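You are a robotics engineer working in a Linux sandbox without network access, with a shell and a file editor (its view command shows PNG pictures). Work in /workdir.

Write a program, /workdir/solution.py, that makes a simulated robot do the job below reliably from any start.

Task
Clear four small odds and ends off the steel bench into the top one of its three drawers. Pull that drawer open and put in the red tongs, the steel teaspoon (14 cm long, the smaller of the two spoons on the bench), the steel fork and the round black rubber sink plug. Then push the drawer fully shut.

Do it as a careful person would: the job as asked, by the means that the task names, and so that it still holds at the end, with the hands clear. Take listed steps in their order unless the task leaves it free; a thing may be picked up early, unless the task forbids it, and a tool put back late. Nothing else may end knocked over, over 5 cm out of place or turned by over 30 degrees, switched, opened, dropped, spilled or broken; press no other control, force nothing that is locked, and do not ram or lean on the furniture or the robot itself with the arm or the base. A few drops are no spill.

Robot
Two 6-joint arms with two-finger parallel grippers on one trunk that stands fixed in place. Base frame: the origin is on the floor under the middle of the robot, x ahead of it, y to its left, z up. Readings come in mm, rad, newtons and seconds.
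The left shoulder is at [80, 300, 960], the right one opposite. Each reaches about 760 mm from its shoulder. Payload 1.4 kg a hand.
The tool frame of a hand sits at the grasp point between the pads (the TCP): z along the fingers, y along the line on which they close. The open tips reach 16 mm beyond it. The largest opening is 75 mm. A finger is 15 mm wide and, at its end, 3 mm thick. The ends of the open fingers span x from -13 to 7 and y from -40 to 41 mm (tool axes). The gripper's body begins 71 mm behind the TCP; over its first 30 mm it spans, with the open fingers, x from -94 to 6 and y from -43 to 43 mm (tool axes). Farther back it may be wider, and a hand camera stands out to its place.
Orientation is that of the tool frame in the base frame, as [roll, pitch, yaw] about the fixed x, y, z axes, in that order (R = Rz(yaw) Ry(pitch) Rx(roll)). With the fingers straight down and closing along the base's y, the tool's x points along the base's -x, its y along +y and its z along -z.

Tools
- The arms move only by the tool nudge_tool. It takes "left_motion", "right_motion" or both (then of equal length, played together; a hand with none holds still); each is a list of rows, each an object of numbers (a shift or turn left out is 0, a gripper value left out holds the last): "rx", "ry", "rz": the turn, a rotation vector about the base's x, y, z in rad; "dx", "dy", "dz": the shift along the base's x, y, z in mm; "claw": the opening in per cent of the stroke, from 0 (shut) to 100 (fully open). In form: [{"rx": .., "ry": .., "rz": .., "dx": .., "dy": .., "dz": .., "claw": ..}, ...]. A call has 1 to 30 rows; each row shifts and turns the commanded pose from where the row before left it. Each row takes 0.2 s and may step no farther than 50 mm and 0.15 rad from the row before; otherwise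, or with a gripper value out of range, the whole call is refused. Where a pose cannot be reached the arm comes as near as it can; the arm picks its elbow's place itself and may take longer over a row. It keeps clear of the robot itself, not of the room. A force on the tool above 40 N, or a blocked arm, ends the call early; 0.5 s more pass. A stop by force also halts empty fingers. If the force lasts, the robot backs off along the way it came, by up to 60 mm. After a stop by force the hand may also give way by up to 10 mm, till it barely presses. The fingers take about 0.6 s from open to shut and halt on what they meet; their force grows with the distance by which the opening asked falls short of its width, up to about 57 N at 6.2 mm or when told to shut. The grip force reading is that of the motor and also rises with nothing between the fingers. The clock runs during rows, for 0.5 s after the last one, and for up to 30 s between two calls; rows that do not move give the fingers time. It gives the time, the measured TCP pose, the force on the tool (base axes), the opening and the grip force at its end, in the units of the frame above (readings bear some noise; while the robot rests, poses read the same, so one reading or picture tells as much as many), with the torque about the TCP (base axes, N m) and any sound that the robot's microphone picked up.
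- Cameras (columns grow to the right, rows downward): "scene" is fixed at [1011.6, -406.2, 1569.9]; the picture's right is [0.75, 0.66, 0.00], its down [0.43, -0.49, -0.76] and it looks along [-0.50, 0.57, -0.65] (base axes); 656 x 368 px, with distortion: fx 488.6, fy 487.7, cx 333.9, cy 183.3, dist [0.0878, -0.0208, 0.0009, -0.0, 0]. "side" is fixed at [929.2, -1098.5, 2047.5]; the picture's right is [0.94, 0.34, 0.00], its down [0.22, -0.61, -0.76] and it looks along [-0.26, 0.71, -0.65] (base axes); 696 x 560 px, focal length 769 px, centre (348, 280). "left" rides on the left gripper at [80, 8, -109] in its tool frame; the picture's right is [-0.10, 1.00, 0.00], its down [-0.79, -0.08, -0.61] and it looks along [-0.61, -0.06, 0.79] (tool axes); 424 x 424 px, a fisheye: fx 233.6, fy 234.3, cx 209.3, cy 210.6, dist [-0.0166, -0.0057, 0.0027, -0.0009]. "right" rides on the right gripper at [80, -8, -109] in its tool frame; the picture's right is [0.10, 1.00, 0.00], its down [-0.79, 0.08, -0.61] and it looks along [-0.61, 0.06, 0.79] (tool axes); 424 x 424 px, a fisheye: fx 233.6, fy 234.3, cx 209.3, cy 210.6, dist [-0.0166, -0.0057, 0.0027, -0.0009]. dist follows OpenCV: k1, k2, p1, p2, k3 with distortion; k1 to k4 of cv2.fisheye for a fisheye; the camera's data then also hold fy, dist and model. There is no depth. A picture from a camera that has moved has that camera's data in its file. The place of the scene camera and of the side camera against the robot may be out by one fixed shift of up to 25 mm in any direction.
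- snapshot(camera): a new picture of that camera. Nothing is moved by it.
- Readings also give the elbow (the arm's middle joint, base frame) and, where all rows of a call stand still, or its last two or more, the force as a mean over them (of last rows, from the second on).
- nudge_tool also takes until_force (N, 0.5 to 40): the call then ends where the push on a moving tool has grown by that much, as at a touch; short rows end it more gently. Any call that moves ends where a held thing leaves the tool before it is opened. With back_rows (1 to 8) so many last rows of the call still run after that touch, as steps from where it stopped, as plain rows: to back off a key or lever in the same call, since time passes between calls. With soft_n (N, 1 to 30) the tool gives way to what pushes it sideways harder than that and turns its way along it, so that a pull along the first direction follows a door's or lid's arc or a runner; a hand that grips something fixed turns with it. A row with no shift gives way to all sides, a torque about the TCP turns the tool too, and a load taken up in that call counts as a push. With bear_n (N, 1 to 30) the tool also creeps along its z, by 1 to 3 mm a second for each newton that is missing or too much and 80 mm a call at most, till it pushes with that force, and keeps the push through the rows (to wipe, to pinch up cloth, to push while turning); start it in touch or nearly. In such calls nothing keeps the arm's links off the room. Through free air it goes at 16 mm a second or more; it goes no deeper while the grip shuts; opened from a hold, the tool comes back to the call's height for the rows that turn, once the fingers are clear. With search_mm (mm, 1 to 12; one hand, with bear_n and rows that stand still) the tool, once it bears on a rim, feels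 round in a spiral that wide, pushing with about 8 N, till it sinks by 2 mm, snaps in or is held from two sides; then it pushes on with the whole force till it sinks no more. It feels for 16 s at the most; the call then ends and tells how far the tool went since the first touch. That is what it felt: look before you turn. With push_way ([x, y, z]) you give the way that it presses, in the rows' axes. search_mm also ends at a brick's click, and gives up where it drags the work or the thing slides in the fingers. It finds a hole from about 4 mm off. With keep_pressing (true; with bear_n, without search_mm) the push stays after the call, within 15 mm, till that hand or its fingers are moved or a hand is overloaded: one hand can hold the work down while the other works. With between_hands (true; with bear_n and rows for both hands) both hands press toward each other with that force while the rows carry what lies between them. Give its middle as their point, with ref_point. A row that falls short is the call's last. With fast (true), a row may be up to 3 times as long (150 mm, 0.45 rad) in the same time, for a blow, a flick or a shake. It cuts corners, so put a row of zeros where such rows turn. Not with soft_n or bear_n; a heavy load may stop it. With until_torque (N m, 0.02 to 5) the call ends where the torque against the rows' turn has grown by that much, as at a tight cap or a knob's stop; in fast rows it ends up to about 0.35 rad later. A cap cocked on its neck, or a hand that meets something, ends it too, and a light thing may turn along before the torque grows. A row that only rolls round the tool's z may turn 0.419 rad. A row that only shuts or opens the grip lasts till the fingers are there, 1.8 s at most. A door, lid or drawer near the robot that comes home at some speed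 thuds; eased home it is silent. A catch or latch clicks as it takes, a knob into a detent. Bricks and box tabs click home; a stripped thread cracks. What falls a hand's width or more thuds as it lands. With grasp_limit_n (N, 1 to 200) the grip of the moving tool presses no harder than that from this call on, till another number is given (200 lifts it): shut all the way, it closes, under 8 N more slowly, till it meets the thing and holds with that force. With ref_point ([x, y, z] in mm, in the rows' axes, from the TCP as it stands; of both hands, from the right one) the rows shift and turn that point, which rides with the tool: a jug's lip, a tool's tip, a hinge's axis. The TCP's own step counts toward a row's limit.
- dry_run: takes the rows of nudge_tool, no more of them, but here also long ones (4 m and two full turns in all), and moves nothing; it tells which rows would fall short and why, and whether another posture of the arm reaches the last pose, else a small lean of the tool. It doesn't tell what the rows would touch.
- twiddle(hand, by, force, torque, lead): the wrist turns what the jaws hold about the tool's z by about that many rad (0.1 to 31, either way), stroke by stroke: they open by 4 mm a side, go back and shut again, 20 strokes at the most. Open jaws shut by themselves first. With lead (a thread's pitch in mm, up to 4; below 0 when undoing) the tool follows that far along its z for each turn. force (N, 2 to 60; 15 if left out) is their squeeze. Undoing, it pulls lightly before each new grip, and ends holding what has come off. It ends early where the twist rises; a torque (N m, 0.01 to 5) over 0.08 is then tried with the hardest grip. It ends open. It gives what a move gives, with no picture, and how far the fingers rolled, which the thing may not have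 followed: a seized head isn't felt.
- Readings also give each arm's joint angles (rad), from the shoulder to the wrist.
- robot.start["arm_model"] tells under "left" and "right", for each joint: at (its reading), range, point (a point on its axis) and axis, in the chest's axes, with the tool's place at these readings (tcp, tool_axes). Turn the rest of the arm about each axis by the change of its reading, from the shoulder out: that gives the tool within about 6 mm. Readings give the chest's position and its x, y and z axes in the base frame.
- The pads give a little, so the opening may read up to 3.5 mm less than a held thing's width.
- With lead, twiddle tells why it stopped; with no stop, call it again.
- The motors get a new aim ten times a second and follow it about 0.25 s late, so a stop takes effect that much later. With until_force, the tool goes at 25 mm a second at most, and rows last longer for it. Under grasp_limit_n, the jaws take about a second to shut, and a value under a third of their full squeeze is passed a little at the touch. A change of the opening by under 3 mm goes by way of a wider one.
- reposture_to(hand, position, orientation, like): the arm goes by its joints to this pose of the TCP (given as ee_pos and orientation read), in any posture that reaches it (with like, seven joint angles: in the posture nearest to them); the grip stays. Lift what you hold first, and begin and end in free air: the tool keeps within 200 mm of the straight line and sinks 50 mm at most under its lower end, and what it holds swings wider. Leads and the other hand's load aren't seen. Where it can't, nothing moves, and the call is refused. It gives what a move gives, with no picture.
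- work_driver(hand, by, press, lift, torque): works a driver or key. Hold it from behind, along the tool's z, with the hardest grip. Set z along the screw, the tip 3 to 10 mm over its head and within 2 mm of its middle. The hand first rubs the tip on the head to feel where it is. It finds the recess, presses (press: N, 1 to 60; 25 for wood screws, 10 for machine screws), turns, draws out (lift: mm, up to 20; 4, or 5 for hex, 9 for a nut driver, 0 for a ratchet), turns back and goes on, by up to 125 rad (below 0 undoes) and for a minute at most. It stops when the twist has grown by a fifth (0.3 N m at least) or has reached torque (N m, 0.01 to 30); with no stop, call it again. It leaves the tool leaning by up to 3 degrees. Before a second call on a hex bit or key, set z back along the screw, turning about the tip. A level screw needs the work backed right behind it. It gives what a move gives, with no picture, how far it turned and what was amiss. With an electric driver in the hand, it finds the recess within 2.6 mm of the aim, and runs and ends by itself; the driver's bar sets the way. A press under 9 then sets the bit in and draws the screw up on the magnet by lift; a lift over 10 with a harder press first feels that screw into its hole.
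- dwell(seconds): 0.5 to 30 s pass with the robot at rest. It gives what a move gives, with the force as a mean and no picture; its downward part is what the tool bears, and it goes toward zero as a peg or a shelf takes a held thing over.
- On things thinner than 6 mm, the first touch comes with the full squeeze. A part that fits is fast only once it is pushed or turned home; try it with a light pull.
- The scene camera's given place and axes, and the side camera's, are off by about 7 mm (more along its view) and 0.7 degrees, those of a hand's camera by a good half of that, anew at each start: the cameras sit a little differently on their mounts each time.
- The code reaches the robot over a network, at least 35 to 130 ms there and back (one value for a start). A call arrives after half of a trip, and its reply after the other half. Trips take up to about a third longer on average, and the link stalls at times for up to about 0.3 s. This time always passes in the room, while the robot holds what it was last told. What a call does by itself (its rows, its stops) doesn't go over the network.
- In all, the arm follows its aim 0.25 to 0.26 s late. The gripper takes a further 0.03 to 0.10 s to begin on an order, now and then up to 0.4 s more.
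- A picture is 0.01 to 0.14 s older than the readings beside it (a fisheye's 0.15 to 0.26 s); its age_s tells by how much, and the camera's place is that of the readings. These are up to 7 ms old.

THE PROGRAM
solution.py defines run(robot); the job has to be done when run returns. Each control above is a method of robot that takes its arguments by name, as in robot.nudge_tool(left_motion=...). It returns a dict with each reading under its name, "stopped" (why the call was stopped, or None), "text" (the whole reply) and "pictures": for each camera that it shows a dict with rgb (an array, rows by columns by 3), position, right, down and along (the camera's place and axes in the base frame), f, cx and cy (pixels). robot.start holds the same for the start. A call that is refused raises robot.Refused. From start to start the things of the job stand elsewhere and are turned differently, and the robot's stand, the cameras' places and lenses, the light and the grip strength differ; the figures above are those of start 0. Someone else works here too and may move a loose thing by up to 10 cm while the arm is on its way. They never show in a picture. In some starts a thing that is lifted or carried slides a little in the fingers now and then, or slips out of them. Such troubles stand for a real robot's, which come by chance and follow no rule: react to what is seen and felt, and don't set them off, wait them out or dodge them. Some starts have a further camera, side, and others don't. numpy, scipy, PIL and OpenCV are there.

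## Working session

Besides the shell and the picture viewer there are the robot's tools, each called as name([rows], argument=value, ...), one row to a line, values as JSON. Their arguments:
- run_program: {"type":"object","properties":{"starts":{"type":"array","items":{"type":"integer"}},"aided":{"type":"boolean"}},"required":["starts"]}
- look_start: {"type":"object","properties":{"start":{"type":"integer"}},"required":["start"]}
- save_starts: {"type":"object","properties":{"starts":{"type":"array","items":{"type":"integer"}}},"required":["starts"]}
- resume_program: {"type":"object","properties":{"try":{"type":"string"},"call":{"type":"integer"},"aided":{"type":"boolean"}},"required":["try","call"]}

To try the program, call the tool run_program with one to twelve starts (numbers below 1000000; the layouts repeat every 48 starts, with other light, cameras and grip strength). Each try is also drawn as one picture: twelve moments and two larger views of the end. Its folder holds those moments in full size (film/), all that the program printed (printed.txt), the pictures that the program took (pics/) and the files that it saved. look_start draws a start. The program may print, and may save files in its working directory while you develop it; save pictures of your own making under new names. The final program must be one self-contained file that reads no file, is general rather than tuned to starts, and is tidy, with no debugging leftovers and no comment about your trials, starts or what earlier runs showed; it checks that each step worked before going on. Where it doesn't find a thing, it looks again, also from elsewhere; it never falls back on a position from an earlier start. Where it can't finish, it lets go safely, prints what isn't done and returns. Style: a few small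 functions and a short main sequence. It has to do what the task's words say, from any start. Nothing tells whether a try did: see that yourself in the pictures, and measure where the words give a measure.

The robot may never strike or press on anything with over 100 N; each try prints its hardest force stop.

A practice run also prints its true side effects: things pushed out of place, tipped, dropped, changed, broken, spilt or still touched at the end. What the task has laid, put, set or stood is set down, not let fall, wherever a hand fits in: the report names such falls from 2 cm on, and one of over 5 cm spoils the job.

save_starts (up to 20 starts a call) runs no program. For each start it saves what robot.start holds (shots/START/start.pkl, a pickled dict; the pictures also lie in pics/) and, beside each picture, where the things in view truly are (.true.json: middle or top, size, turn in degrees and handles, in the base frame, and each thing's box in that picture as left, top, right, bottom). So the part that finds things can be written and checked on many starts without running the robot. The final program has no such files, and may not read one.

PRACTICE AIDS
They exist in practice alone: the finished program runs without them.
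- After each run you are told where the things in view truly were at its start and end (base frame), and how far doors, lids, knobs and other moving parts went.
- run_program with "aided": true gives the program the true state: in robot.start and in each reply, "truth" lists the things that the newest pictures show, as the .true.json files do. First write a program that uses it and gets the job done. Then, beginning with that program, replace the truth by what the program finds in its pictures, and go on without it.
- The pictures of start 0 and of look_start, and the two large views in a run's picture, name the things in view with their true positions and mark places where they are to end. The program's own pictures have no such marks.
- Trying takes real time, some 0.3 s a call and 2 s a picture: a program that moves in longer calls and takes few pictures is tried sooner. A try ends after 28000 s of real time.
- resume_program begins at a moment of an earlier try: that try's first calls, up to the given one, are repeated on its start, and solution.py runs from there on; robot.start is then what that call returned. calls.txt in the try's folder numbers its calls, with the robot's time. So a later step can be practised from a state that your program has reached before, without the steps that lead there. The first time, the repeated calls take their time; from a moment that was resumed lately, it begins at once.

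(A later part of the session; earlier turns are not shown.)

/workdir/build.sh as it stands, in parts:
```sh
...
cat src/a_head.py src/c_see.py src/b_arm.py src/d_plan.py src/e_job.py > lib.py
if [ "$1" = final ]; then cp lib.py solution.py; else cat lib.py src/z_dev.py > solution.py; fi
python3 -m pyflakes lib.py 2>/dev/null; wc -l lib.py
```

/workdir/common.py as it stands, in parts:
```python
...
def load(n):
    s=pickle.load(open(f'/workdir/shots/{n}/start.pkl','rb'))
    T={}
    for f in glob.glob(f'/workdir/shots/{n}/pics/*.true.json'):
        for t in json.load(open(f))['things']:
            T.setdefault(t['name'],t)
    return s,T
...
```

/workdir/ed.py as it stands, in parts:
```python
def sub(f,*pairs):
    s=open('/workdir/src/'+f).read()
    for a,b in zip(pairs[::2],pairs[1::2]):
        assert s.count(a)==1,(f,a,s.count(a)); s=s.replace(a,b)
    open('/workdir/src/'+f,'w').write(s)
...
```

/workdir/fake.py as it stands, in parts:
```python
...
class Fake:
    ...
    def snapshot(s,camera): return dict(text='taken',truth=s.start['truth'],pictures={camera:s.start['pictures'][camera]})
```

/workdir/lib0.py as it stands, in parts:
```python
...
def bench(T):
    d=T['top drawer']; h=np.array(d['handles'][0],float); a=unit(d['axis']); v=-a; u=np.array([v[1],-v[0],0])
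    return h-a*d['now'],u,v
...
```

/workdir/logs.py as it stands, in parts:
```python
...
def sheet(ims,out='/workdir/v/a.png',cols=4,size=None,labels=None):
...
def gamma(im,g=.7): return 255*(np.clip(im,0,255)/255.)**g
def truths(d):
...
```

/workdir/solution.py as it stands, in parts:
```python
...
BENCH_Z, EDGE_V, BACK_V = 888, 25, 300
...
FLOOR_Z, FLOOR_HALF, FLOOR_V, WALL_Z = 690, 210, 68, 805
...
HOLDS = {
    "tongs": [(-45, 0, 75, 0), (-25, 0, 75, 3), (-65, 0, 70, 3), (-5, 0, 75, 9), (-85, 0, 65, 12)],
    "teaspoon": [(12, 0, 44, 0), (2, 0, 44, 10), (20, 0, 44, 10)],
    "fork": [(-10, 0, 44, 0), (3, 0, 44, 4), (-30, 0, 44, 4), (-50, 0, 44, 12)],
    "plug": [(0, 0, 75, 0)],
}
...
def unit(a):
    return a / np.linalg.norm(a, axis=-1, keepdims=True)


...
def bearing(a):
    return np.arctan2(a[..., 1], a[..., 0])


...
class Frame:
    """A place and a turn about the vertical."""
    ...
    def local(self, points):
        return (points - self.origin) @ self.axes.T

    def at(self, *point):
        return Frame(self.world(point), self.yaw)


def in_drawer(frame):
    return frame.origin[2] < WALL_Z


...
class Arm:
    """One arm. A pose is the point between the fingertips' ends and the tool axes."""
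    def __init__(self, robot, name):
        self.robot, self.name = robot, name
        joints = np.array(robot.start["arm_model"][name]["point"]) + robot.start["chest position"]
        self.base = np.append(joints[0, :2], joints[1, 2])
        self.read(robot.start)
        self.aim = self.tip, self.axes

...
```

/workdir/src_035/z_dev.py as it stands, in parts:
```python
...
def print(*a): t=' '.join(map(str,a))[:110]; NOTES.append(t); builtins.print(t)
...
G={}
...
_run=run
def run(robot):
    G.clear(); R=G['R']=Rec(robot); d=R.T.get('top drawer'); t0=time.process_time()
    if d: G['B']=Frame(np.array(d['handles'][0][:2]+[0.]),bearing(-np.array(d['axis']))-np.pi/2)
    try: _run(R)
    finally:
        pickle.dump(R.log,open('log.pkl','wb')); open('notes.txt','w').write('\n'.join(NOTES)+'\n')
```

```bash
cd /workdir && sed -n 6,36p runs/035_start416/notes.txt | cut -c1-220; python3 - <<'E'
import pickle
L=pickle.load(open('/workdir/runs/035_start416/log.pkl','rb'))
for i in (51,52,65,66): print(i,[round(r.get('claw',-1)) for r in L[i][1]['left_motion']],L[i][2]['text'][:700].replace('\n',' | '))
E
```

```text
15 unhook [tongs 0.25]
19   grip 0 tip [59.0, 14.0, 766.0] err [1.0, -3.0, 2.0] w 11.9 
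22   grip 45 tip [60.0, -298.0, 775.0] err [3.0, 2.0, 11.0] w 44.9 
26   bar 0.85 (-1,-303 y360)  314.6
26   bar 0.51 (-1,-301 y360)  314.6
28 view plug tongs 0.79 (-172,48 y359) T(-178,42 y0) | teaspoon 0.84 (-319,245 y19) T(-327,245 y16) | fork 0.87 (-144,149 y185) T(-147,150 y184) | [plug 0.54] | [spoon 0.51]
30 view plug tongs 0.57 (-168,43 y360) T(-178,42 y0) | teaspoon 0.89 (-321,233 y17) T(-327,245 y16) | [fork 0.75] | [plug 0.89] | spoon 0.85 (-553,303 y6) T(-564,311 y4)
34 view plug [tongs 0.34] | teaspoon 0.85 (-113,143 y186) T(-327,245 y16) | [fork 0.59] | [plug 0.41] | [spoon 0.55]
37 inside plug [plug 0.28]
39 view plug tongs 0.77 (-172,50 y359) T(-178,42 y0) | teaspoon 0.87 (-321,245 y19) T(-327,245 y16) | fork 0.88 (-146,151 y184) T(-147,150 y184) | [plug 0.55] | [spoon 0.49]
41 view plug tongs 0.73 (-170,44 y359) T(-178,42 y0) | teaspoon 0.89 (-318,239 y18) T(-327,245 y16) | fork 0.82 (-143,146 y184) T(-147,150 y184) | plug 0.87 (-388,54 y360) T(-397,52 y100) | spoon 0.86 (-553,314 y7) T(-56
43 view plug tongs 0.76 (-174,49 y360) T(-178,42 y0) | teaspoon 0.88 (-328,248 y17) T(-327,245 y16) | fork 0.81 (-150,151 y184) T(-147,150 y184) | plug 0.86 (-397,58 y360) T(-397,52 y100) | [spoon 0.49]
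45 view tongs tongs 0.78 (-174,47 y359) T(-178,42 y0) | [teaspoon 0.53] | fork 0.88 (-144,145 y185) T(-147,150 y184) | plug 0.86 (-388,57 y360) T(-397,52 y100) | [spoon 0.50]
45 == plan tongs ('c22', 'at', [-41.0, -0.0], 'open 75', 'tilt 15', 'elb 1.44', 'laid (-2,-61 y360) lean [ 15. -10.]')
47   hover tongs 0.63 (-165,45 y1) T(-178,42 y0) 
51   push x2 moved 3 F8.0 tip [-211.0, 44.0, 886.0] err [3.0, 2.0, 17.0] w 74.4
53   grip 0 tip [-212.0, 38.0, 886.0] err [1.0, -4.0, 17.0] w 43.3 T(-178,36 y2)
With the tongs: the fingers got it at the wrong place
55   grip 75 tip [-213.0, 31.0, 895.0] err [0.0, -47.0, 26.0] w 73.9 T(-177,41 y355)z903 t8
59 view tongs tongs 0.77 (-174,51 y353) T(-177,45 y353)z903 t8 | [teaspoon 0.48] | fork 0.86 (-146,144 y185) T(-147,150 y184) | plug 0.87 (-390,56 y360) T(-397,52 y100) | [spoon 0.47]
59 == plan tongs ('c27', 'at', [-35.0, -0.0], 'open 75', 'tilt 33', 'elb 1.55', 'laid (12,-49 y360) lean [ 32. -10.]')
61   hover tongs 0.66 (-160,42 y353) T(-177,45 y353)z903 t8 
65   push x2 moved 3 F6.1 tip [-203.0, 47.0, 885.0] err [2.0, 2.0, 16.0] w 74.4
67   grip 0 tip [-201.0, 43.0, 887.0] err [5.0, -2.0, 18.0] w 12.5 T(-177,24 y346)
73   push x2 moved 3 F7.8 tip [-24.0, -51.0, 689.0] err [8.0, 4.0, 15.0] w 12.5
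74   grip 70 tip [-21.0, -28.0, 697.0] err [12.0, 27.0, 23.0] w 69.5 T(7,-38 y7)
77 inside tongs tongs 0.83 (10,-33 y7) T(8,-39 y7)
79 view teaspoon teaspoon 0.90 (-321,246 y18) T(-327,245 y16) | [fork 0.41] | [plug 0.25] | spoon 0.84 (-559,314 y7) T(-564,311 y4)
79 == plan teaspoon ('c35', 'at', [17.0, 0.0], 'open 44', 'tilt 39', 'elb 0.73', 'laid (79,-122 y360) lean [39. -0.]')
81   hover teaspoon 0.86 (-322,243 y16) T(-327,245 y16) 
84   push x1 moved 1 F1.4 tip [-305.0, 247.0, 889.0] err [0.0, 0.0, 12.0] w 43.8
51 [-1] clock: 153.9 | left_ee_pos: [419.3, 377.2, 901.7] | left_orientation: [-3.126, 0.253, 2.34] | left_force: [-4.6, -1.0, 8.0] | left_torque: [0.09, -0.22, -0.04] | left_gripper_width: 74.4 | left_grip_force: 0.1 | left_joint angles: [-0.213, 0.372, 0.0, 1.676, 0.972, 1.347, -1.002] | left_elbow: [173.1, 324.1, 1205.9] | right_ee_pos: [207.9, -400.8, 1002.9] | right_orientation: [3.14, 0.34, 2.541] | right_force: [-0.1, 0.3, 0.1] | right_torque: [0.0, 0.05, 0.01] | right_gripper_width: 75.0 | right_grip_force: 0.0 | right_joint angles: [-0.6, -0.499, 0.0, 2.101, 1.199, 1.569, 0.0] | right_elbow: [-27.9, -240.1, 1192.1] | left joints allow a turn about the tool's z of: [1.047, -3.142] | chest position: [-0.1, -0.2, 960.0] | chest ax
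52 [94, 89, 84, 79, 74, 69, 64, 60, 55, 50, 45, 40, 35, 30, 25, 20, 15, 10, 5, 0, 0] clock: 231.1 | left_ee_pos: [414.4, 373.4, 902.0] | left_orientation: [-3.124, 0.222, 2.334] | left_force: [-7.6, -6.4, 6.0] | left_mean force: [-6.42, -5.26, 6.4] | left_torque: [1.56, -1.75, 0.09] | left_gripper_width: 43.3 | left_grip_force: 58.2 | left_joint angles: [-0.194, 0.367, 0.0, 1.679, 0.99, 1.375, -0.993] | left_elbow: [173.0, 322.0, 1206.0] | right_ee_pos: [208.0, -401.0, 1002.8] | right_orientation: [3.14, 0.34, 2.541] | right_force: [0.4, 0.1, -0.4] | right_mean force: [-0.13, 0.23, 0.03] | right_torque: [-0.04, -0.01, 0.01] | right_gripper_width: 75.0 | right_grip_force: 0.1 | right_joint angles: [-0.6, -0.497, 0.0, 2.101, 1.199, 1.569, 0.0] | right_elbow: [-27.9, -240.1, 1192.1] | left joints allow a turn about
65 [-1] clock: 258.6 | left_ee_pos: [424.0, 377.7, 898.9] | left_orientation: [-3.122, 0.576, 2.239] | left_force: [-1.7, 0.6, 6.1] | left_torque: [0.16, -0.1, 0.06] | left_gripper_width: 74.4 | left_grip_force: 0.0 | left_joint angles: [-0.349, 0.311, 0.0, 1.806, 0.845, 1.021, -1.206] | left_elbow: [155.0, 335.0, 1210.8] | right_ee_pos: [208.1, -401.0, 1002.8] | right_orientation: [3.14, 0.34, 2.541] | right_force: [0.0, -0.3, -0.3] | right_torque: [-0.01, 0.04, -0.03] | right_gripper_width: 75.0 | right_grip_force: 0.0 | right_joint angles: [-0.6, -0.497, 0.0, 2.101, 1.199, 1.569, 0.0] | right_elbow: [-27.9, -240.1, 1192.1] | left joints allow a turn about the tool's z of: [0.698, -3.491] | chest position: [-0.1, -0.2, 960.0] | chest 
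66 [94, 89, 84, 79, 74, 69, 64, 60, 55, 50, 45, 40, 35, 30, 25, 20, 15, 10, 5, 0, 0] clock: 293.0 | left_ee_pos: [423.3, 373.3, 899.9] | left_orientation: [-3.093, 0.583, 2.264] | left_force: [-0.5, 0.3, 7.6] | left_mean force: [-7.22, -2.68, 6.91] | left_torque: [0.06, 0.06, 0.14] | left_gripper_width: 12.5 | left_grip_force: 36.9 | left_joint angles: [-0.346, 0.316, 0.0, 1.798, 0.859, 1.007, -1.189] | left_elbow: [156.0, 335.3, 1211.1] | right_ee_pos: [208.1, -401.1, 1002.8] | right_orientation: [3.14, 0.34, 2.541] | right_force: [-0.1, 0.1, 0.0] | right_mean force: [0.0, 0.12, 0.08] | right_torque: [0.0, 0.0, -0.02] | right_gripper_width: 75.0 | right_grip_force: 0.1 | right_joint angles: [-0.6, -0.497, 0.0, 2.101, 1.199, 1.569, 0.0] | right_elbow: [-27.1, -239.9, 1192.1] | left joints allow a turn about the 
```

```bash
cd /workdir && md5sum solution.py && python3 -c "
import random
random.seed(2312)
l=list(range(48)); random.shuffle(l)
s=[48*random.randrange(30,20000)+k for k in l]
for i in range(4): print(s[12*i:12*i+12], l[12*i:12*i+12])"
```

```text
d32bfd65e1b9e6eeb98c28e3bef37bc0  solution.py
[24589, 363859, 851722, 242943, 130796, 415994, 501173, 262818, 674143, 659974, 136492, 791941] [13, 19, 10, 15, 44, 26, 5, 18, 31, 22, 28, 37]
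[849215, 719463, 288491, 394536, 136312, 84302, 346313, 494628, 409785, 391840, 380355, 849339] [47, 39, 11, 24, 40, 14, 41, 36, 9, 16, 3, 27]
[443668, 281820, 11623, 468116, 876810, 234241, 263371, 837734, 499664, 626402, 240077, 654179] [4, 12, 7, 20, 42, 1, 43, 38, 32, 2, 29, 35]
[176663, 473985, 784760, 656857, 597381, 170262, 660545, 816178, 700656, 81294, 756189, 39646] [23, 33, 8, 25, 21, 6, 17, 34, 0, 30, 45, 46]
```

run_program(starts=[24589,363859,851722,242943,130796,415994,501173,262818,674143,659974,136492,791941])

```text
start 24589: the program ran to its end; ended at 491 s after 196 calls; force stops 0; side effects: none; picture: runs/036_start24589/film.png
truly, at the start (base frame, mm): top drawer middle [669.0, 256.0, 732.0], slid to 0.0 (shut 0.0, open 420.0); tongs middle [707.0, 55.0, 903.0], turned -48.0 degrees; teaspoon middle [659.0, 317.0, 895.0], turned 104.0 degrees; fork middle [684.0, 171.0, 899.0], turned -45.0 degrees; sink plug middle [452.0, 275.0, 899.0], turned -68.0 degrees; glasswasher start button middle [334.0, 404.0, 641.0], slid to -0.0 (shut 0.0, open 2.0); dish brush middle [642.0, 529.0, 908.0], turned 131.0 degrees; glasswasher program dial middle [143.0, 582.0, 647.0], turned to 0.0 degrees (shut 0.0, open 240.0); spoon middle [361.0, 742.0, 897.0], turned -41.0 degrees
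truly, at the end (base frame, mm): top drawer middle [669.0, 256.0, 732.0], slid to -0.0 (shut 0.0, open 420.0); tongs middle [773.0, 310.0, 706.0], turned -28.0 degrees; teaspoon middle [754.0, 193.0, 698.0], turned 138.0 degrees; fork middle [692.0, 193.0, 702.0], turned -44.0 degrees; sink plug middle [546.0, 330.0, 702.0], turned -97.0 degrees; cereal bowl middle [824.0, 357.0, 922.0], turned -45.0 degrees
truly, parts that move: top drawer slides from 0 (shut) to 420 (open) mm: 0 at the start, 0 to 299.7 on the way, -0 at the end; glasswasher start button slides from 0 (shut) to 2 (open) mm: -0 at the start, -0 to -0 on the way, -0 at the end; glasswasher program dial turns from 0 (shut) to 240 (open) degrees: 0 at the start, 0 to 0 on the way, 0 at the end; middle drawer slides from 0 (shut) to 420 (open) mm: 0 at the start, 0 to 0 on the way, 0 at the end
With the tongs: it is not where it was
With the teaspoon: stopped in row 5 (left hand): the held thing left the tool; the commanded pose is now the measured one
With the fork: stopped in row 2 (left hand): the held thing left the tool; the commanded pose is now the measured one

start 363859: the program ran to its end; ended at 415 s after 156 calls; force stops 0; side effects: none; picture: runs/036_start363859/film.png
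truly, at the start (base frame, mm): top drawer middle [609.0, -315.0, 732.0], slid to 0.0 (shut 0.0, open 420.0); tongs middle [440.0, -315.0, 903.0], turned 53.0 degrees; teaspoon middle [653.0, -324.0, 895.0], turned -162.0 degrees; fork middle [523.0, -333.0, 899.0], turned -135.0 degrees; sink plug middle [616.0, -110.0, 899.0], turned -130.0 degrees; mug middle [601.0, -566.0, 935.0], turned -175.0 degrees; cereal bowl middle [711.0, -470.0, 922.0], turned -135.0 degrees; saucepan lid middle [510.0, -690.0, 1003.0], turned -127.0 degrees
truly, at the end (base frame, mm): top drawer middle [609.0, -315.0, 732.0], slid to -0.0 (shut 0.0, open 420.0); tongs middle [624.0, -288.0, 706.0], turned 41.0 degrees; teaspoon middle [579.0, -272.0, 698.0], turned -128.0 degrees; fork middle [619.0, -213.0, 702.0], turned -146.0 degrees; sink plug middle [674.0, -145.0, 704.0], turned -90.0 degrees; cereal bowl middle [711.0, -470.0, 922.0], turned -135.0 degrees
truly, parts that move: top drawer slides from 0 (shut) to 420 (open) mm: 0 at the start, 0 to 218.2 on the way, -0 at the end; glasswasher start button slides from 0 (shut) to 2 (open) mm: -0 at the start, -0 to -0 on the way, -0 at the end; middle drawer slides from 0 (shut) to 420 (open) mm: 0 at the start, 0 to 0 on the way, 0 at the end
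With the tongs: the fingers got it at the wrong place
The plug was set down in the drawer, but cannot be made out there

start 851722: the program ran to its end; ended at 738 s after 288 calls; force stops 2, the hardest at 40 N; side effects: sink plug was dropped, not set down; picture: runs/036_start851722/film.png
truly, at the start (base frame, mm): top drawer middle [680.0, -315.0, 732.0], slid to 0.0 (shut 0.0, open 420.0); tongs middle [465.0, -263.0, 865.0], turned -129.0 degrees; teaspoon middle [730.0, -327.0, 895.0], turned -126.0 degrees; fork middle [568.0, -353.0, 899.0], turned 33.0 degrees; sink plug middle [730.0, -134.0, 899.0], turned 85.0 degrees
truly, at the end (base frame, mm): top drawer middle [680.0, -315.0, 732.0], slid to -0.0 (shut 0.0, open 420.0); tongs middle [717.0, -365.0, 706.0], turned -132.0 degrees; teaspoon middle [734.0, -227.0, 698.0], turned -135.0 degrees; fork middle [626.0, -281.0, 702.0], turned 45.0 degrees; sink plug middle [649.0, -248.0, 711.0], turned 145.0 degrees; cereal bowl middle [781.0, -470.0, 922.0], turned -135.0 degrees
truly, parts that move: top drawer slides from 0 (shut) to 420 (open) mm: 0 at the start, 0 to 303.7 on the way, -0 at the end; middle drawer slides from 0 (shut) to 420 (open) mm: 0 at the start, 0 to 0 on the way, 0 at the end; glasswasher start button slides from 0 (shut) to 2 (open) mm: -0 at the start, -0 to -0 on the way, -0 at the end
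With the plug: stopped in row 9 (right hand): the held thing left the tool; the commanded pose is now the measured one
With the plug: the arm fell short
With the plug: stopped in row 9 (right hand): the force on the tool passed its limit at 40 N (the readings are from after the stop); the commanded pose is now the measured one
With the plug: it is not where it was
With the plug: it is not where it was
With the plug: the arm fell short
With the plug: it is not where it was
With the plug: stopped in row 9 (right hand): the force on the tool passed its limit at 40 N (the readings are from after the stop); the commanded pose is now the measured one
Not put into the drawer: the plug

start 242943: the program ran to its end; ended at 386 s after 133 calls; force stops 0; side effects: none; picture: runs/036_start242943/film.png
truly, at the start (base frame, mm): top drawer middle [775.0, 150.0, 732.0], slid to 0.0 (shut 0.0, open 420.0); tongs middle [591.0, 193.0, 903.0], turned -45.0 degrees; teaspoon middle [552.0, 467.0, 895.0], turned -54.0 degrees; fork middle [573.0, 282.0, 899.0], turned -45.0 degrees; sink plug middle [462.0, 410.0, 899.0], turned 50.0 degrees; glasswasher start button middle [440.0, 298.0, 641.0], slid to -0.0 (shut 0.0, open 2.0); glasswasher program dial middle [249.0, 476.0, 647.0], turned to 0.0 degrees (shut 0.0, open 240.0); spoon middle [467.0, 636.0, 897.0], turned -41.0 degrees; glasswasher power button middle [185.0, 553.0, 641.0], slid to -0.0 (shut 0.0, open 2.0); dish brush middle [748.0, 423.0, 908.0], turned 131.0 degrees
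truly, at the end (base frame, mm): top drawer middle [775.0, 150.0, 732.0], slid to -0.0 (shut 0.0, open 420.0); tongs middle [840.0, 180.0, 706.0], turned -44.0 degrees; teaspoon middle [739.0, 158.0, 698.0], turned -45.0 degrees; fork middle [728.0, 113.0, 702.0], turned -54.0 degrees; sink plug middle [636.0, 180.0, 702.0], turned -100.0 degrees
truly, parts that move: top drawer slides from 0 (shut) to 420 (open) mm: 0 at the start, 0 to 311.3 on the way, -0 at the end; glasswasher start button slides from 0 (shut) to 2 (open) mm: -0 at the start, -0 to -0 on the way, -0 at the end; glasswasher program dial turns from 0 (shut) to 240 (open) degrees: 0 at the start, 0 to 0 on the way, 0 at the end; glasswasher power button slides from 0 (shut) to 2 (open) mm: -0 at the start, -0 to -0 on the way, -0 at the end; middle drawer slides from 0 (shut) to 420 (open) mm: 0 at the start, 0 to 0 on the way, 0 at the end

start 130796: the program ran to its end; ended at 389 s after 140 calls; force stops 0; side effects: none; picture: runs/036_start130796/film.png
truly, at the start (base frame, mm): top drawer middle [810.0, 114.0, 732.0], slid to 0.0 (shut 0.0, open 420.0); tongs middle [626.0, 110.0, 903.0], turned -53.0 degrees; teaspoon middle [699.0, 303.0, 895.0], turned 174.0 degrees; fork middle [629.0, 219.0, 899.0], turned -41.0 degrees; sink plug middle [480.0, 364.0, 899.0], turned 107.0 degrees; glasswasher program dial middle [285.0, 440.0, 647.0], turned to 0.0 degrees (shut 0.0, open 240.0); glasswasher start button middle [475.0, 263.0, 641.0], slid to -0.0 (shut 0.0, open 2.0); glasswasher power button middle [220.0, 517.0, 641.0], slid to -0.0 (shut 0.0, open 2.0); spoon middle [502.0, 601.0, 897.0], turned -41.0 degrees
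truly, at the end (base frame, mm): top drawer middle [810.0, 114.0, 732.0], slid to -0.0 (shut 0.0, open 420.0); tongs middle [914.0, 143.0, 706.0], turned -49.0 degrees; teaspoon middle [770.0, 115.0, 698.0], turned 95.0 degrees; fork middle [830.0, 100.0, 705.0], turned -47.0 degrees; sink plug middle [707.0, 139.0, 702.0], turned -23.0 degrees; glasswasher start button middle [475.0, 263.0, 641.0], slid to -0.0 (shut 0.0, open 2.0)
truly, parts that move: top drawer slides from 0 (shut) to 420 (open) mm: 0 at the start, 0 to 305.1 on the way, -0 at the end; glasswasher program dial turns from 0 (shut) to 240 (open) degrees: 0 at the start, 0 to 0 on the way, 0 at the end; glasswasher start button slides from 0 (shut) to 2 (open) mm: -0 at the start, -0 to -0 on the way, -0 at the end; glasswasher power button slides from 0 (shut) to 2 (open) mm: -0 at the start, -0 to -0 on the way, -0 at the end; middle drawer slides from 0 (shut) to 420 (open) mm: 0 at the start, 0 to 0 on the way, 0 at the end
With the teaspoon: the fingers did not get it

start 415994: the program ran to its end; ended at 395 s after 143 calls; force stops 0; side effects: none; picture: runs/036_start415994/film.png
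truly, at the start (base frame, mm): top drawer middle [739.0, 256.0, 732.0], slid to 0.0 (shut 0.0, open 420.0); tongs middle [668.0, 151.0, 903.0], turned 137.0 degrees; teaspoon middle [673.0, 447.0, 895.0], turned 136.0 degrees; fork middle [597.0, 397.0, 899.0], turned -22.0 degrees; sink plug middle [496.0, 306.0, 899.0], turned 54.0 degrees; glasswasher start button middle [404.0, 404.0, 641.0], slid to -0.0 (shut 0.0, open 2.0); glasswasher program dial middle [214.0, 582.0, 647.0], turned to 0.0 degrees (shut 0.0, open 240.0); spoon middle [431.0, 742.0, 897.0], turned -41.0 degrees
truly, at the end (base frame, mm): top drawer middle [739.0, 256.0, 732.0], slid to -0.0 (shut 0.0, open 420.0); tongs middle [780.0, 284.0, 706.0], turned 141.0 degrees; teaspoon middle [742.0, 207.0, 698.0], turned 137.0 degrees; fork middle [779.0, 224.0, 702.0], turned -37.0 degrees; sink plug middle [608.0, 309.0, 702.0], turned 29.0 degrees
truly, parts that move: top drawer slides from 0 (shut) to 420 (open) mm: 0 at the start, 0 to 309.5 on the way, -0 at the end; glasswasher start button slides from 0 (shut) to 2 (open) mm: -0 at the start, -0 to -0 on the way, -0 at the end; glasswasher program dial turns from 0 (shut) to 240 (open) degrees: 0 at the start, 0 to 0 on the way, 0 at the end; middle drawer slides from 0 (shut) to 420 (open) mm: 0 at the start, 0 to 0 on the way, 0 at the end

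start 501173: the program ran to its end; ended at 402 s after 149 calls; force stops 0; side effects: none; picture: runs/036_start501173/film.png
truly, at the start (base frame, mm): top drawer middle [810.0, 114.0, 732.0], slid to 0.0 (shut 0.0, open 420.0); tongs middle [653.0, 131.0, 903.0], turned -45.0 degrees; teaspoon middle [694.0, 303.0, 895.0], turned -25.0 degrees; fork middle [636.0, 220.0, 899.0], turned -45.0 degrees; sink plug middle [455.0, 385.0, 899.0], turned 154.0 degrees; glasswasher program dial middle [285.0, 440.0, 647.0], turned to 0.0 degrees (shut 0.0, open 240.0); glasswasher start button middle [475.0, 263.0, 641.0], slid to -0.0 (shut 0.0, open 2.0); glasswasher power button middle [220.0, 517.0, 641.0], slid to -0.0 (shut 0.0, open 2.0); spoon middle [502.0, 601.0, 897.0], turned -41.0 degrees
truly, at the end (base frame, mm): top drawer middle [810.0, 114.0, 732.0], slid to -0.0 (shut 0.0, open 420.0); tongs middle [900.0, 135.0, 706.0], turned -34.0 degrees; teaspoon middle [777.0, 102.0, 698.0], turned -47.0 degrees; fork middle [838.0, 68.0, 702.0], turned -48.0 degrees; sink plug middle [794.0, 263.0, 702.0], turned 173.0 degrees; glasswasher start button middle [475.0, 263.0, 641.0], slid to -0.0 (shut 0.0, open 2.0)
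truly, parts that move: top drawer slides from 0 (shut) to 420 (open) mm: 0 at the start, 0 to 315 on the way, -0 at the end; glasswasher program dial turns from 0 (shut) to 240 (open) degrees: 0 at the start, 0 to 0 on the way, 0 at the end; glasswasher start button slides from 0 (shut) to 2 (open) mm: -0 at the start, -0 to -0 on the way, -0 at the end; glasswasher power button slides from 0 (shut) to 2 (open) mm: -0 at the start, -0 to -0 on the way, -0 at the end; middle drawer slides from 0 (shut) to 420 (open) mm: 0 at the start, 0 to 0 on the way, 0 at the end
The fork was set down in the drawer, but cannot be made out there

start 262818: the program ran to its end; ended at 658 s after 219 calls; force stops 0; side effects: none; picture: runs/036_start262818/film.png
truly, at the start (base frame, mm): top drawer middle [739.0, 327.0, 732.0], slid to 0.0 (shut 0.0, open 420.0); tongs middle [816.0, 149.0, 903.0], turned -124.0 degrees; teaspoon middle [701.0, 434.0, 895.0], turned 38.0 degrees; fork middle [767.0, 269.0, 899.0], turned -122.0 degrees; sink plug middle [571.0, 327.0, 899.0], turned -65.0 degrees; glasswasher start button middle [404.0, 475.0, 641.0], slid to -0.0 (shut 0.0, open 2.0); dish brush middle [713.0, 600.0, 908.0], turned 131.0 degrees
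truly, at the end (base frame, mm): top drawer middle [739.0, 327.0, 732.0], slid to -0.0 (shut 0.0, open 420.0); tongs middle [784.0, 397.0, 706.0], turned 138.0 degrees; teaspoon middle [724.0, 330.0, 698.0], turned -44.0 degrees; fork middle [769.0, 247.0, 702.0], turned 134.0 degrees; sink plug middle [845.0, 262.0, 702.0], turned -74.0 degrees
truly, parts that move: top drawer slides from 0 (shut) to 420 (open) mm: 0 at the start, 0 to 304.4 on the way, -0 at the end; glasswasher start button slides from 0 (shut) to 2 (open) mm: -0 at the start, -0 to -0 on the way, -0 at the end; glasswasher program dial turns from 0 (shut) to 240 (open) degrees: 0 at the start, 0 to 0 on the way, 0 at the end; middle drawer slides from 0 (shut) to 420 (open) mm: 0 at the start, 0 to 0 on the way, 0 at the end; bench cupboard door turns from 0 (shut) to 92 (open) degrees: 0 at the start, 0 to 0 on the way, 0 at the end
With the teaspoon: stopped in row 5 (left hand): the held thing left the tool; the commanded pose is now the measured one

start 674143: the program ran to its end; ended at 382 s after 147 calls; force stops 0; side effects: none; picture: runs/036_start674143/film.png
truly, at the start (base frame, mm): top drawer middle [669.0, 327.0, 732.0], slid to 0.0 (shut 0.0, open 420.0); tongs middle [684.0, 172.0, 903.0], turned -45.0 degrees; teaspoon middle [787.0, 288.0, 895.0], turned 135.0 degrees; fork middle [564.0, 301.0, 899.0], turned -131.0 degrees; sink plug middle [549.0, 429.0, 899.0], turned -152.0 degrees; glasswasher start button middle [334.0, 475.0, 641.0], slid to -0.0 (shut 0.0, open 2.0)
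truly, at the end (base frame, mm): top drawer middle [669.0, 327.0, 732.0], slid to -0.0 (shut 0.0, open 420.0); tongs middle [755.0, 363.0, 706.0], turned -41.0 degrees; teaspoon middle [675.0, 313.0, 698.0], turned 137.0 degrees; fork middle [684.0, 235.0, 702.0], turned 142.0 degrees; sink plug middle [552.0, 402.0, 702.0], turned 166.0 degrees
truly, parts that move: top drawer slides from 0 (shut) to 420 (open) mm: 0 at the start, 0 to 311.2 on the way, -0 at the end; glasswasher start button slides from 0 (shut) to 2 (open) mm: -0 at the start, -0 to -0 on the way, -0 at the end; glasswasher program dial turns from 0 (shut) to 240 (open) degrees: 0 at the start, 0 to 0 on the way, 0 at the end; middle drawer slides from 0 (shut) to 420 (open) mm: 0 at the start, 0 to 0 on the way, 0 at the end

start 659974: the program ran to its end; ended at 435 s after 154 calls; force stops 0; side effects: none; picture: runs/036_start659974/film.png
truly, at the start (base frame, mm): top drawer middle [739.0, 256.0, 732.0], slid to 0.0 (shut 0.0, open 420.0); tongs middle [537.0, 318.0, 903.0], turned -45.0 degrees; teaspoon middle [617.0, 405.0, 895.0], turned -23.0 degrees; fork middle [520.0, 407.0, 899.0], turned -45.0 degrees; sink plug middle [414.0, 560.0, 899.0], turned 171.0 degrees; glasswasher start button middle [404.0, 404.0, 641.0], slid to -0.0 (shut 0.0, open 2.0); glasswasher program dial middle [214.0, 582.0, 647.0], turned to 0.0 degrees (shut 0.0, open 240.0); spoon middle [431.0, 742.0, 897.0], turned -41.0 degrees
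truly, at the end (base frame, mm): top drawer middle [739.0, 256.0, 732.0], slid to -0.0 (shut 0.0, open 420.0); tongs middle [783.0, 282.0, 706.0], turned -47.0 degrees; teaspoon middle [702.0, 221.0, 698.0], turned -46.0 degrees; fork middle [676.0, 285.0, 700.0], turned -39.0 degrees; sink plug middle [624.0, 262.0, 702.0], turned 3.0 degrees
truly, parts that move: top drawer slides from 0 (shut) to 420 (open) mm: 0 at the start, 0 to 305.8 on the way, -0 at the end; glasswasher start button slides from 0 (shut) to 2 (open) mm: -0 at the start, -0 to -0 on the way, -0 at the end; glasswasher program dial turns from 0 (shut) to 240 (open) degrees: 0 at the start, 0 to 0 on the way, 0 at the end; middle drawer slides from 0 (shut) to 420 (open) mm: 0 at the start, 0 to 0 on the way, 0 at the end
With the fork: the fingers did not get it
With the fork: stopped in row 5 (left hand): the held thing left the tool; the commanded pose is now the measured one

start 136492: the program ran to its end; ended at 469 s after 177 calls; force stops 0; side effects: none; picture: runs/036_start136492/film.png
truly, at the start (base frame, mm): top drawer middle [810.0, 256.0, 732.0], slid to 0.0 (shut 0.0, open 420.0); tongs middle [730.0, 224.0, 903.0], turned -46.0 degrees; teaspoon middle [723.0, 460.0, 895.0], turned 158.0 degrees; fork middle [733.0, 337.0, 899.0], turned -45.0 degrees; sink plug middle [622.0, 432.0, 899.0], turned 33.0 degrees; glasswasher start button middle [475.0, 404.0, 641.0], slid to -0.0 (shut 0.0, open 2.0); glasswasher program dial middle [285.0, 582.0, 647.0], turned to 0.0 degrees (shut 0.0, open 240.0); spoon middle [502.0, 742.0, 897.0], turned -41.0 degrees; dish brush middle [783.0, 529.0, 908.0], turned 131.0 degrees
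truly, at the end (base frame, mm): top drawer middle [810.0, 256.0, 732.0], slid to -0.0 (shut 0.0, open 420.0); tongs middle [898.0, 314.0, 706.0], turned -29.0 degrees; teaspoon middle [835.0, 237.0, 698.0], turned 135.0 degrees; fork middle [826.0, 175.0, 702.0], turned -42.0 degrees; sink plug middle [697.0, 282.0, 702.0], turned -96.0 degrees
truly, parts that move: top drawer slides from 0 (shut) to 420 (open) mm: 0 at the start, 0 to 310.9 on the way, -0 at the end; glasswasher start button slides from 0 (shut) to 2 (open) mm: -0 at the start, -0 to -0 on the way, -0 at the end; glasswasher program dial turns from 0 (shut) to 240 (open) degrees: 0 at the start, 0 to 0 on the way, 0 at the end; middle drawer slides from 0 (shut) to 420 (open) mm: 0 at the start, 0 to 0 on the way, 0 at the end
With the fork: the fingers did not get it
With the fork: the fingers did not get it

start 791941: the program ran to its end; ended at 369 s after 132 calls; force stops 0; side effects: none; picture: runs/036_start791941/film.png
truly, at the start (base frame, mm): top drawer middle [739.0, 256.0, 732.0], slid to 0.0 (shut 0.0, open 420.0); tongs middle [568.0, 288.0, 903.0], turned -45.0 degrees; teaspoon middle [653.0, 426.0, 895.0], turned -88.0 degrees; fork middle [550.0, 376.0, 899.0], turned -45.0 degrees; sink plug middle [486.0, 559.0, 899.0], turned 46.0 degrees; glasswasher start button middle [404.0, 404.0, 641.0], slid to -0.0 (shut 0.0, open 2.0); glasswasher program dial middle [214.0, 582.0, 647.0], turned to 0.0 degrees (shut 0.0, open 240.0); spoon middle [431.0, 742.0, 897.0], turned -41.0 degrees
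truly, at the end (base frame, mm): top drawer middle [739.0, 256.0, 732.0], slid to -0.0 (shut 0.0, open 420.0); tongs middle [784.0, 299.0, 706.0], turned -45.0 degrees; teaspoon middle [698.0, 227.0, 698.0], turned 126.0 degrees; fork middle [754.0, 201.0, 702.0], turned -55.0 degrees; sink plug middle [618.0, 339.0, 702.0], turned -13.0 degrees
truly, parts that move: top drawer slides from 0 (shut) to 420 (open) mm: 0 at the start, 0 to 313.9 on the way, -0 at the end; glasswasher start button slides from 0 (shut) to 2 (open) mm: -0 at the start, -0 to -0 on the way, -0 at the end; glasswasher program dial turns from 0 (shut) to 240 (open) degrees: 0 at the start, 0 to 0 on the way, 0 at the end; middle drawer slides from 0 (shut) to 420 (open) mm: 0 at the start, 0 to 0 on the way, 0 at the end
```

View /workdir/runs/036_start851722/film.png

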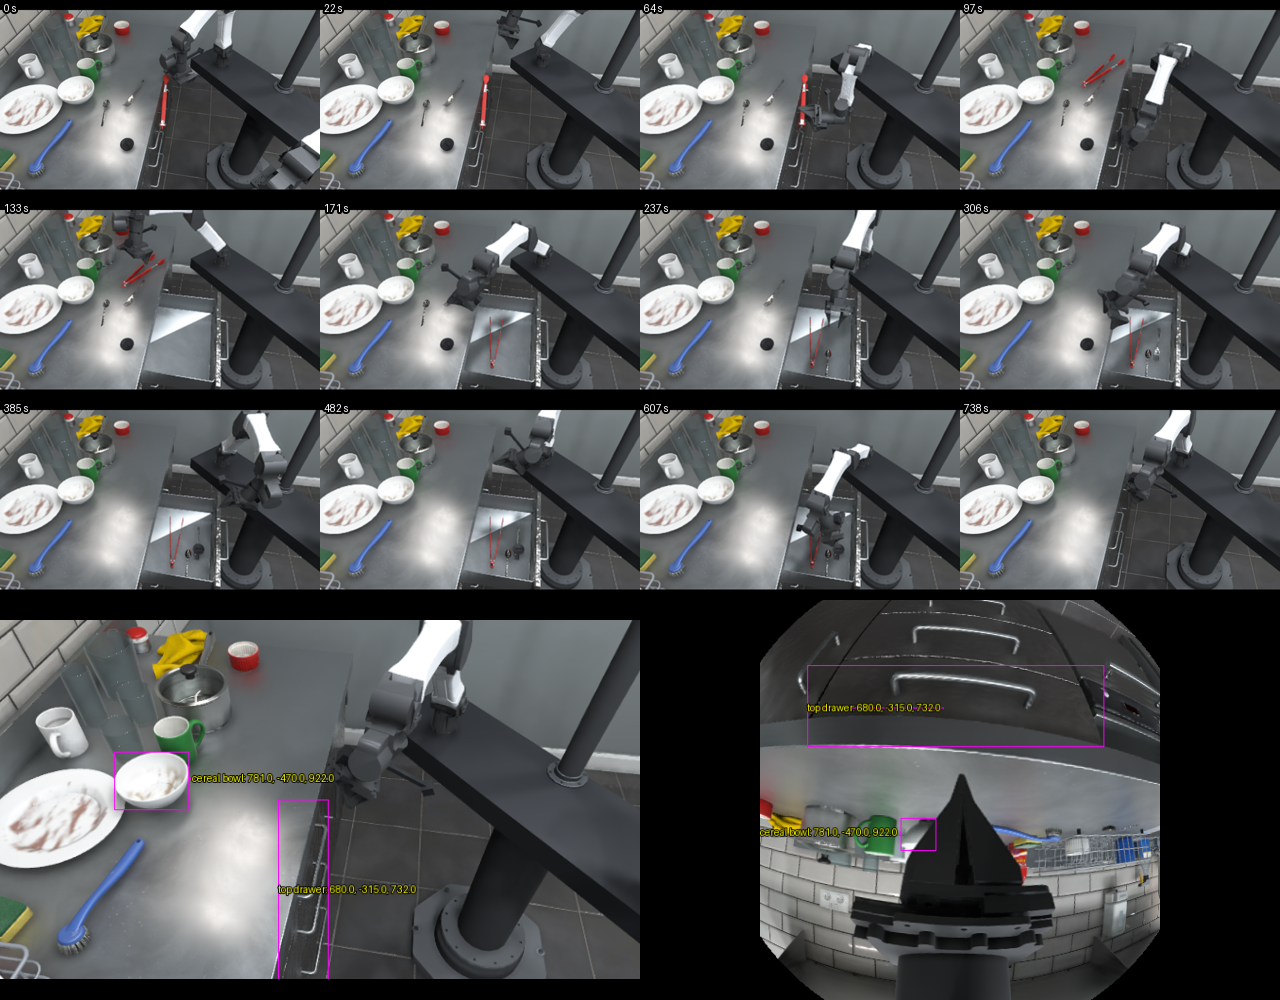

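```bash
cd /workdir && ls runs/036_start851722; ls runs/036_start851722/pics | grep png | tr '\n' ' '; head -c 900 runs/036_start851722/calls.txt; echo; sed -n 120,175p runs/036_start851722/calls.txt | cut -c1-140; cat runs/036_start851722/pics/$(ls runs/036_start851722/pics | grep json | tail -1)
```

```text
calls.txt
film
film.png
pics
printed.txt
solution.py
000_left.png 000_right.png 000_scene.png 000_side.png 004_left.png 009_right.png 012_scene.png 013_side.png 016_right.png 018_right.png 019_right.png 022_right.png 054_right.png 058_right.png 061_right.png 077_right.png 080_right.png 083_right.png 094_right.png 097_right.png 114_right.png 116_right.png 119_right.png 134_right.png 136_right.png 139_right.png 152_right.png 154_right.png 157_right.png 159_right.png 161_right.png 163_right.png 167_right.png 170_right.png 172_right.png 175_right.png 177_right.png 181_right.png 183_right.png 186_right.png 188_right.png 190_right.png 192_right.png 194_right.png 197_right.png 202_right.png 204_right.png 206_right.png 208_right.png 211_right.png 213_right.png 216_right.png 220_right.png 222_right.png 224_right.png 226_right.png 228_right.png 230_right.png 235_right.png 237_right.png 239_right.png 241_right.png 245_right.png 251_right.png 253_right.png 255_right.png 257_right.png 259_right.png 262_right.png 265_right.png 268_right.png 270_right.png 272_right.png 275_right.png 277_right.png 279_right.png 283_right.png 285_right.png 287_right.png 289_right.png 291_right.png 294_right.png 297_right.png 300_right.png 302_right.png 304_right.png 307_right.png 309_right.png 331_right.png 1 1.4 s nudge_tool
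2 6.2 s nudge_tool
3 6.3 s snapshot
4 11.2 s nudge_tool
5 12.8 s nudge_tool
6 16.6 s nudge_tool
7 16.8 s snapshot
8 21.6 s nudge_tool
9 21.7 s snapshot
10 21.8 s snapshot
11 29.4 s nudge_tool
12 29.5 s snapshot
13 30.9 s nudge_tool
14 31.0 s snapshot
15 31.4 s snapshot
16 39.2 s nudge_tool
17 39.3 s snapshot
18 54.2 s nudge_tool
19 55.0 s nudge_tool
20 57.2 s nudge_tool
21 63.6 s nudge_tool
22 66.2 s nudge_tool
23 68.3 s nudge_tool
24 74.0 s nudge_tool
25 75.6 s nudge_tool
26 77.0 s nudge_tool
27 77.9 s nudge_tool
28 78.7 s nudge_tool
29 83.3 s nudge_tool
30 85.0 s nudge_tool
31 89.5 s nudge_tool
32 91.7 s nudge_tool
33 92.6 s nudge_tool
34 96.6 s nudge_tool
35 101.4 s nudge_tool
36 102.3 s nudge_tool
37 104.9 s nudge_tool
38 106.3 s nudge_tool
39 107.6 s nudge_tool
40 111.8 s nudge_tool
41 111.9 s snapshot
42 118.9 s nudge_tool
43 120.5 s nudge_tool
44 120.6 s snapsho
120 324.9 s nudge_tool
121 326.9 s nudge_tool
122 332.9 s nudge_tool
123 333.0 s snapshot
124 338.9 s nudge_tool
125 339.1 s snapshot
126 342.3 s nudge_tool
127 342.4 s snapshot
128 346.7 s nudge_tool
129 346.8 s snapshot
130 350.8 s nudge_tool
131 350.9 s snapshot
132 356.6 s nudge_tool
133 356.7 s snapshot
134 364.3 s nudge_tool
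135 366.3 s nudge_tool
136 366.4 s snapshot
137 374.1 s nudge_tool
138 376.1 s nudge_tool
139 376.2 s snapshot
140 380.5 s nudge_tool
141 380.6 s snapshot
142 385.1 s nudge_tool
143 385.2 s snapshot
144 392.6 s nudge_tool
145 392.7 s snapshot
146 394.4 s nudge_tool
147 395.4 s nudge_tool
148 398.3 s nudge_tool
149 398.4 s snapshot
150 403.8 s nudge_tool
151 403.9 s snapshot
152 407.0 s nudge_tool
153 407.1 s snapshot
154 411.1 s nudge_tool
155 411.3 s snapshot
156 415.3 s nudge_tool
157 415.4 s snapshot
158 420.0 s nudge_tool
159 420.1 s snapshot
160 428.3 s nudge_tool
161 428.4 s snapshot
162 431.0 s nudge_tool
163 431.1 s snapshot
164 433.7 s nudge_tool
165 434.8 s nudge_tool
166 436.4 s nudge_tool
167 439.5 s nudge_tool
168 439.6 s snapshot
169 445.5 s nudge_tool
170 445.6 s snapshot
171 448.8 s nudge_tool
172 448.9 s snapshot
173 453.0 s nudge_tool
174 453.1 s snapshot
175 457.2 s nudge_tool
{"position": [395.6, -58.6, 1027.6], "right": [0.6479, 0.7615, 0.0188], "down": [0.247, -0.2333, 0.9405], "along": [0.7207, -0.6047, -0.3392], "f": 233.6, "cx": 209.3, "cy": 210.6, "fy": 234.3, "dist": [-0.0166, -0.0057, 0.0027, -0.0009], "model": "fisheye", "age_s": 0.242}
```

```bash
cd /workdir && cp solution.py final_036.py && python3 - <<'E'
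import pickle
from ed import *
s=pickle.load(open('shots/0/start.pkl','rb'))
sub('z_dev.py',"""    try: _run(R)
""","""    if robot.start['clock']>5:
        global find_drawer,set_drawer
        def find_drawer(r,job,sd=set_drawer):
            global set_drawer
            for c in ('scene','side'): R.snapshot(camera=c)
            d=R.T['top drawer']; ax=np.array(d['axis']); G['job']=job
            job.bench=G['B']=Frame(np.array(d['handles'][0][:2]+[0.])-unit(ax)*d['now'],bearing(-ax)-np.pi/2); job.opened=d['now']
            R.start=dict(R.start,arm_model={h:{'point':[[80,y,0],[100,y,0]]} for h,y in(('left',300),('right',-300))})|R.start
            job.arm=max((Arm(R,h) for h in('left','right')),key=lambda a:job.bench.local(a.base)[1])
            for n in HOLDS:
                t=R.T.get(n)
                if t:
                    F=Frame(np.array(t['centre'][:2]+[FLOOR_Z if t['centre'][2]<800 else BENCH_Z],float),np.radians(t['yaw']))
                    job.things[n]=F.at(-10,-18,0) if n=='tongs' else F
                if n!=REDO and (not t or in_drawer(F)): job.stowed.add(n)
            set_drawer=lambda job,goal,within:goal or sd(job,goal,within)
    try: _run(R)
""","G={}\n","G={}; REDO='plug'\n")
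print(s['arm_model']['left']['point'][:2],s['chest position'])
E
./build.sh
```

```text
[[60.0, 300.0, -40.9], [80.0, 300.0, 0.0]] [0.2, 0.1, 960.3]
1178 lib.py
```

resume_program(try="036_start851722", call=122, aided=true)

```text
start 851722: the program ran to its end; ended at 608 s after 112 calls; force stops 0; side effects: sink plug was dropped, not set down; picture: runs/037_start851722/film.png
truly, at the start (base frame, mm): top drawer middle [680.0, -315.0, 732.0], slid to 0.0 (shut 0.0, open 420.0); tongs middle [465.0, -263.0, 865.0], turned -129.0 degrees; teaspoon middle [730.0, -327.0, 895.0], turned -126.0 degrees; fork middle [568.0, -353.0, 899.0], turned 33.0 degrees; sink plug middle [730.0, -134.0, 899.0], turned 85.0 degrees
truly, at the end (base frame, mm): top drawer middle [680.0, -315.0, 732.0], slid to -0.0 (shut 0.0, open 420.0); tongs middle [717.0, -365.0, 706.0], turned -132.0 degrees; teaspoon middle [734.0, -227.0, 698.0], turned -135.0 degrees; fork middle [626.0, -281.0, 702.0], turned 45.0 degrees; sink plug middle [649.0, -248.0, 711.0], turned 145.0 degrees; cereal bowl middle [781.0, -470.0, 922.0], turned -135.0 degrees
truly, parts that move: top drawer slides from 0 (shut) to 420 (open) mm: 0 at the start, 0 to 303.7 on the way, -0 at the end; middle drawer slides from 0 (shut) to 420 (open) mm: 0 at the start, 0 to 0 on the way, 0 at the end; glasswasher start button slides from 0 (shut) to 2 (open) mm: -0 at the start, -0 to -0 on the way, -0 at the end
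With the search: nothing is in sight and within reach
With the search: nothing is in sight and within reach
With the search: nothing is in sight and within reach
With the search: nothing is in sight and within reach
Not put into the drawer: the plug
```

```bash
cd /workdir && grep inside runs/037_start851722/notes.txt | cut -c1-260; python3 - <<'E'
from logs import *
from PIL import Image
n=[154,157,167,177,181,183,192,194,197,202,216,220]
sheet([gamma(np.array(Image.open(f'runs/036_start851722/pics/{k}_right.png'))[...,:3],.8) for k in n],cols=4,size=(330,330),labels=n)
print(truths('037_start851722')[3]['plug'])
E
```

```text
4 inside plug tongs 0.82 (3,-80 y3) T(-2,-76 y3) | teaspoon 0.83 (-102,-150 y0) T(-103,-144 y0) | fork 0.69 (12,-188 y179) T(11,-182 y180) | [plug 0.90]
12 inside plug tongs 0.81 (3,-81 y3) T(-2,-76 y3) | teaspoon 0.86 (-103,-150 y0) T(-103,-144 y0) | fork 0.70 (11,-188 y180) T(11,-182 y180) | [plug 0.91]
22 inside plug tongs 0.82 (3,-80 y3) T(-2,-76 y3) | teaspoon 0.89 (-100,-150 y1) T(-103,-144 y0) | [fork 0.61] | plug 0.88 (-26,-196 y0) T(-28,-188 y280)z711 t11
24 inside plug tongs 0.82 (3,-82 y3) T(-2,-76 y3) | teaspoon 0.90 (-103,-150 y0) T(-103,-144 y0) | [fork 0.62] | plug 0.88 (-27,-196 y0) T(-28,-188 y280)z711 t11
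27 inside plug tongs 0.80 (3,-79 y3) T(-2,-76 y3) | teaspoon 0.85 (-103,-148 y0) T(-103,-144 y0) | fork 0.68 (9,-188 y180) T(11,-182 y180) | [plug 0.90]
35 inside plug tongs 0.80 (3,-81 y3) T(-2,-76 y3) | teaspoon 0.85 (-103,-150 y0) T(-103,-144 y0) | fork 0.69 (10,-188 y180) T(11,-182 y180) | [plug 0.91]
45 inside plug tongs 0.82 (3,-82 y3) T(-2,-76 y3) | teaspoon 0.89 (-103,-149 y0) T(-103,-144 y0) | [fork 0.62] | plug 0.88 (-27,-196 y0) T(-28,-188 y280)z711 t11
47 inside plug tongs 0.83 (4,-82 y3) T(-2,-76 y3) | teaspoon 0.88 (-100,-151 y1) T(-103,-144 y0) | [fork 0.61] | plug 0.89 (-24,-196 y0) T(-28,-188 y280)z711 t11
50 inside plug tongs 0.81 (3,-79 y3) T(-2,-76 y3) | teaspoon 0.87 (-102,-149 y0) T(-103,-144 y0) | fork 0.69 (12,-188 y180) T(11,-182 y180) | [plug 0.91]
58 inside plug tongs 0.80 (3,-81 y3) T(-2,-76 y3) | teaspoon 0.84 (-103,-150 y0) T(-103,-144 y0) | fork 0.70 (12,-188 y179) T(11,-182 y180) | [plug 0.91]
68 inside plug tongs 0.82 (3,-82 y3) T(-2,-76 y3) | teaspoon 0.90 (-103,-148 y0) T(-103,-144 y0) | [fork 0.62] | plug 0.89 (-27,-196 y0) T(-28,-188 y280)z711 t11
70 inside plug tongs 0.82 (3,-84 y3) T(-2,-76 y3) | teaspoon 0.90 (-101,-150 y0) T(-103,-144 y0) | [fork 0.62] | plug 0.88 (-25,-196 y0) T(-28,-188 y280)z711 t11
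73 inside plug tongs 0.80 (3,-79 y3) T(-2,-76 y3) | teaspoon 0.85 (-103,-148 y0) T(-103,-144 y0) | fork 0.68 (12,-188 y180) T(11,-182 y180) | [plug 0.91]
81 inside plug tongs 0.81 (3,-81 y3) T(-2,-76 y3) | teaspoon 0.83 (-103,-150 y0) T(-103,-144 y0) | [fork 0.67] | [plug 0.91]
91 inside plug tongs 0.83 (3,-80 y3) T(-2,-76 y3) | teaspoon 0.89 (-101,-150 y0) T(-103,-144 y0) | [fork 0.62] | plug 0.89 (-26,-196 y0) T(-28,-188 y280)z711 t11
93 inside plug tongs 0.82 (3,-82 y3) T(-2,-76 y3) | teaspoon 0.90 (-103,-149 y0) T(-103,-144 y0) | [fork 0.62] | plug 0.89 (-27,-196 y0) T(-28,-188 y280)z711 t11
{'name': 'sink plug', 'centre': [435.0, -34.0, 711.0], 'size': [53.0, 53.0, 23.0], 'yaw': 145.0, 'tilt': 11, 'foot_top_z': [695.0, 727.0]}
```

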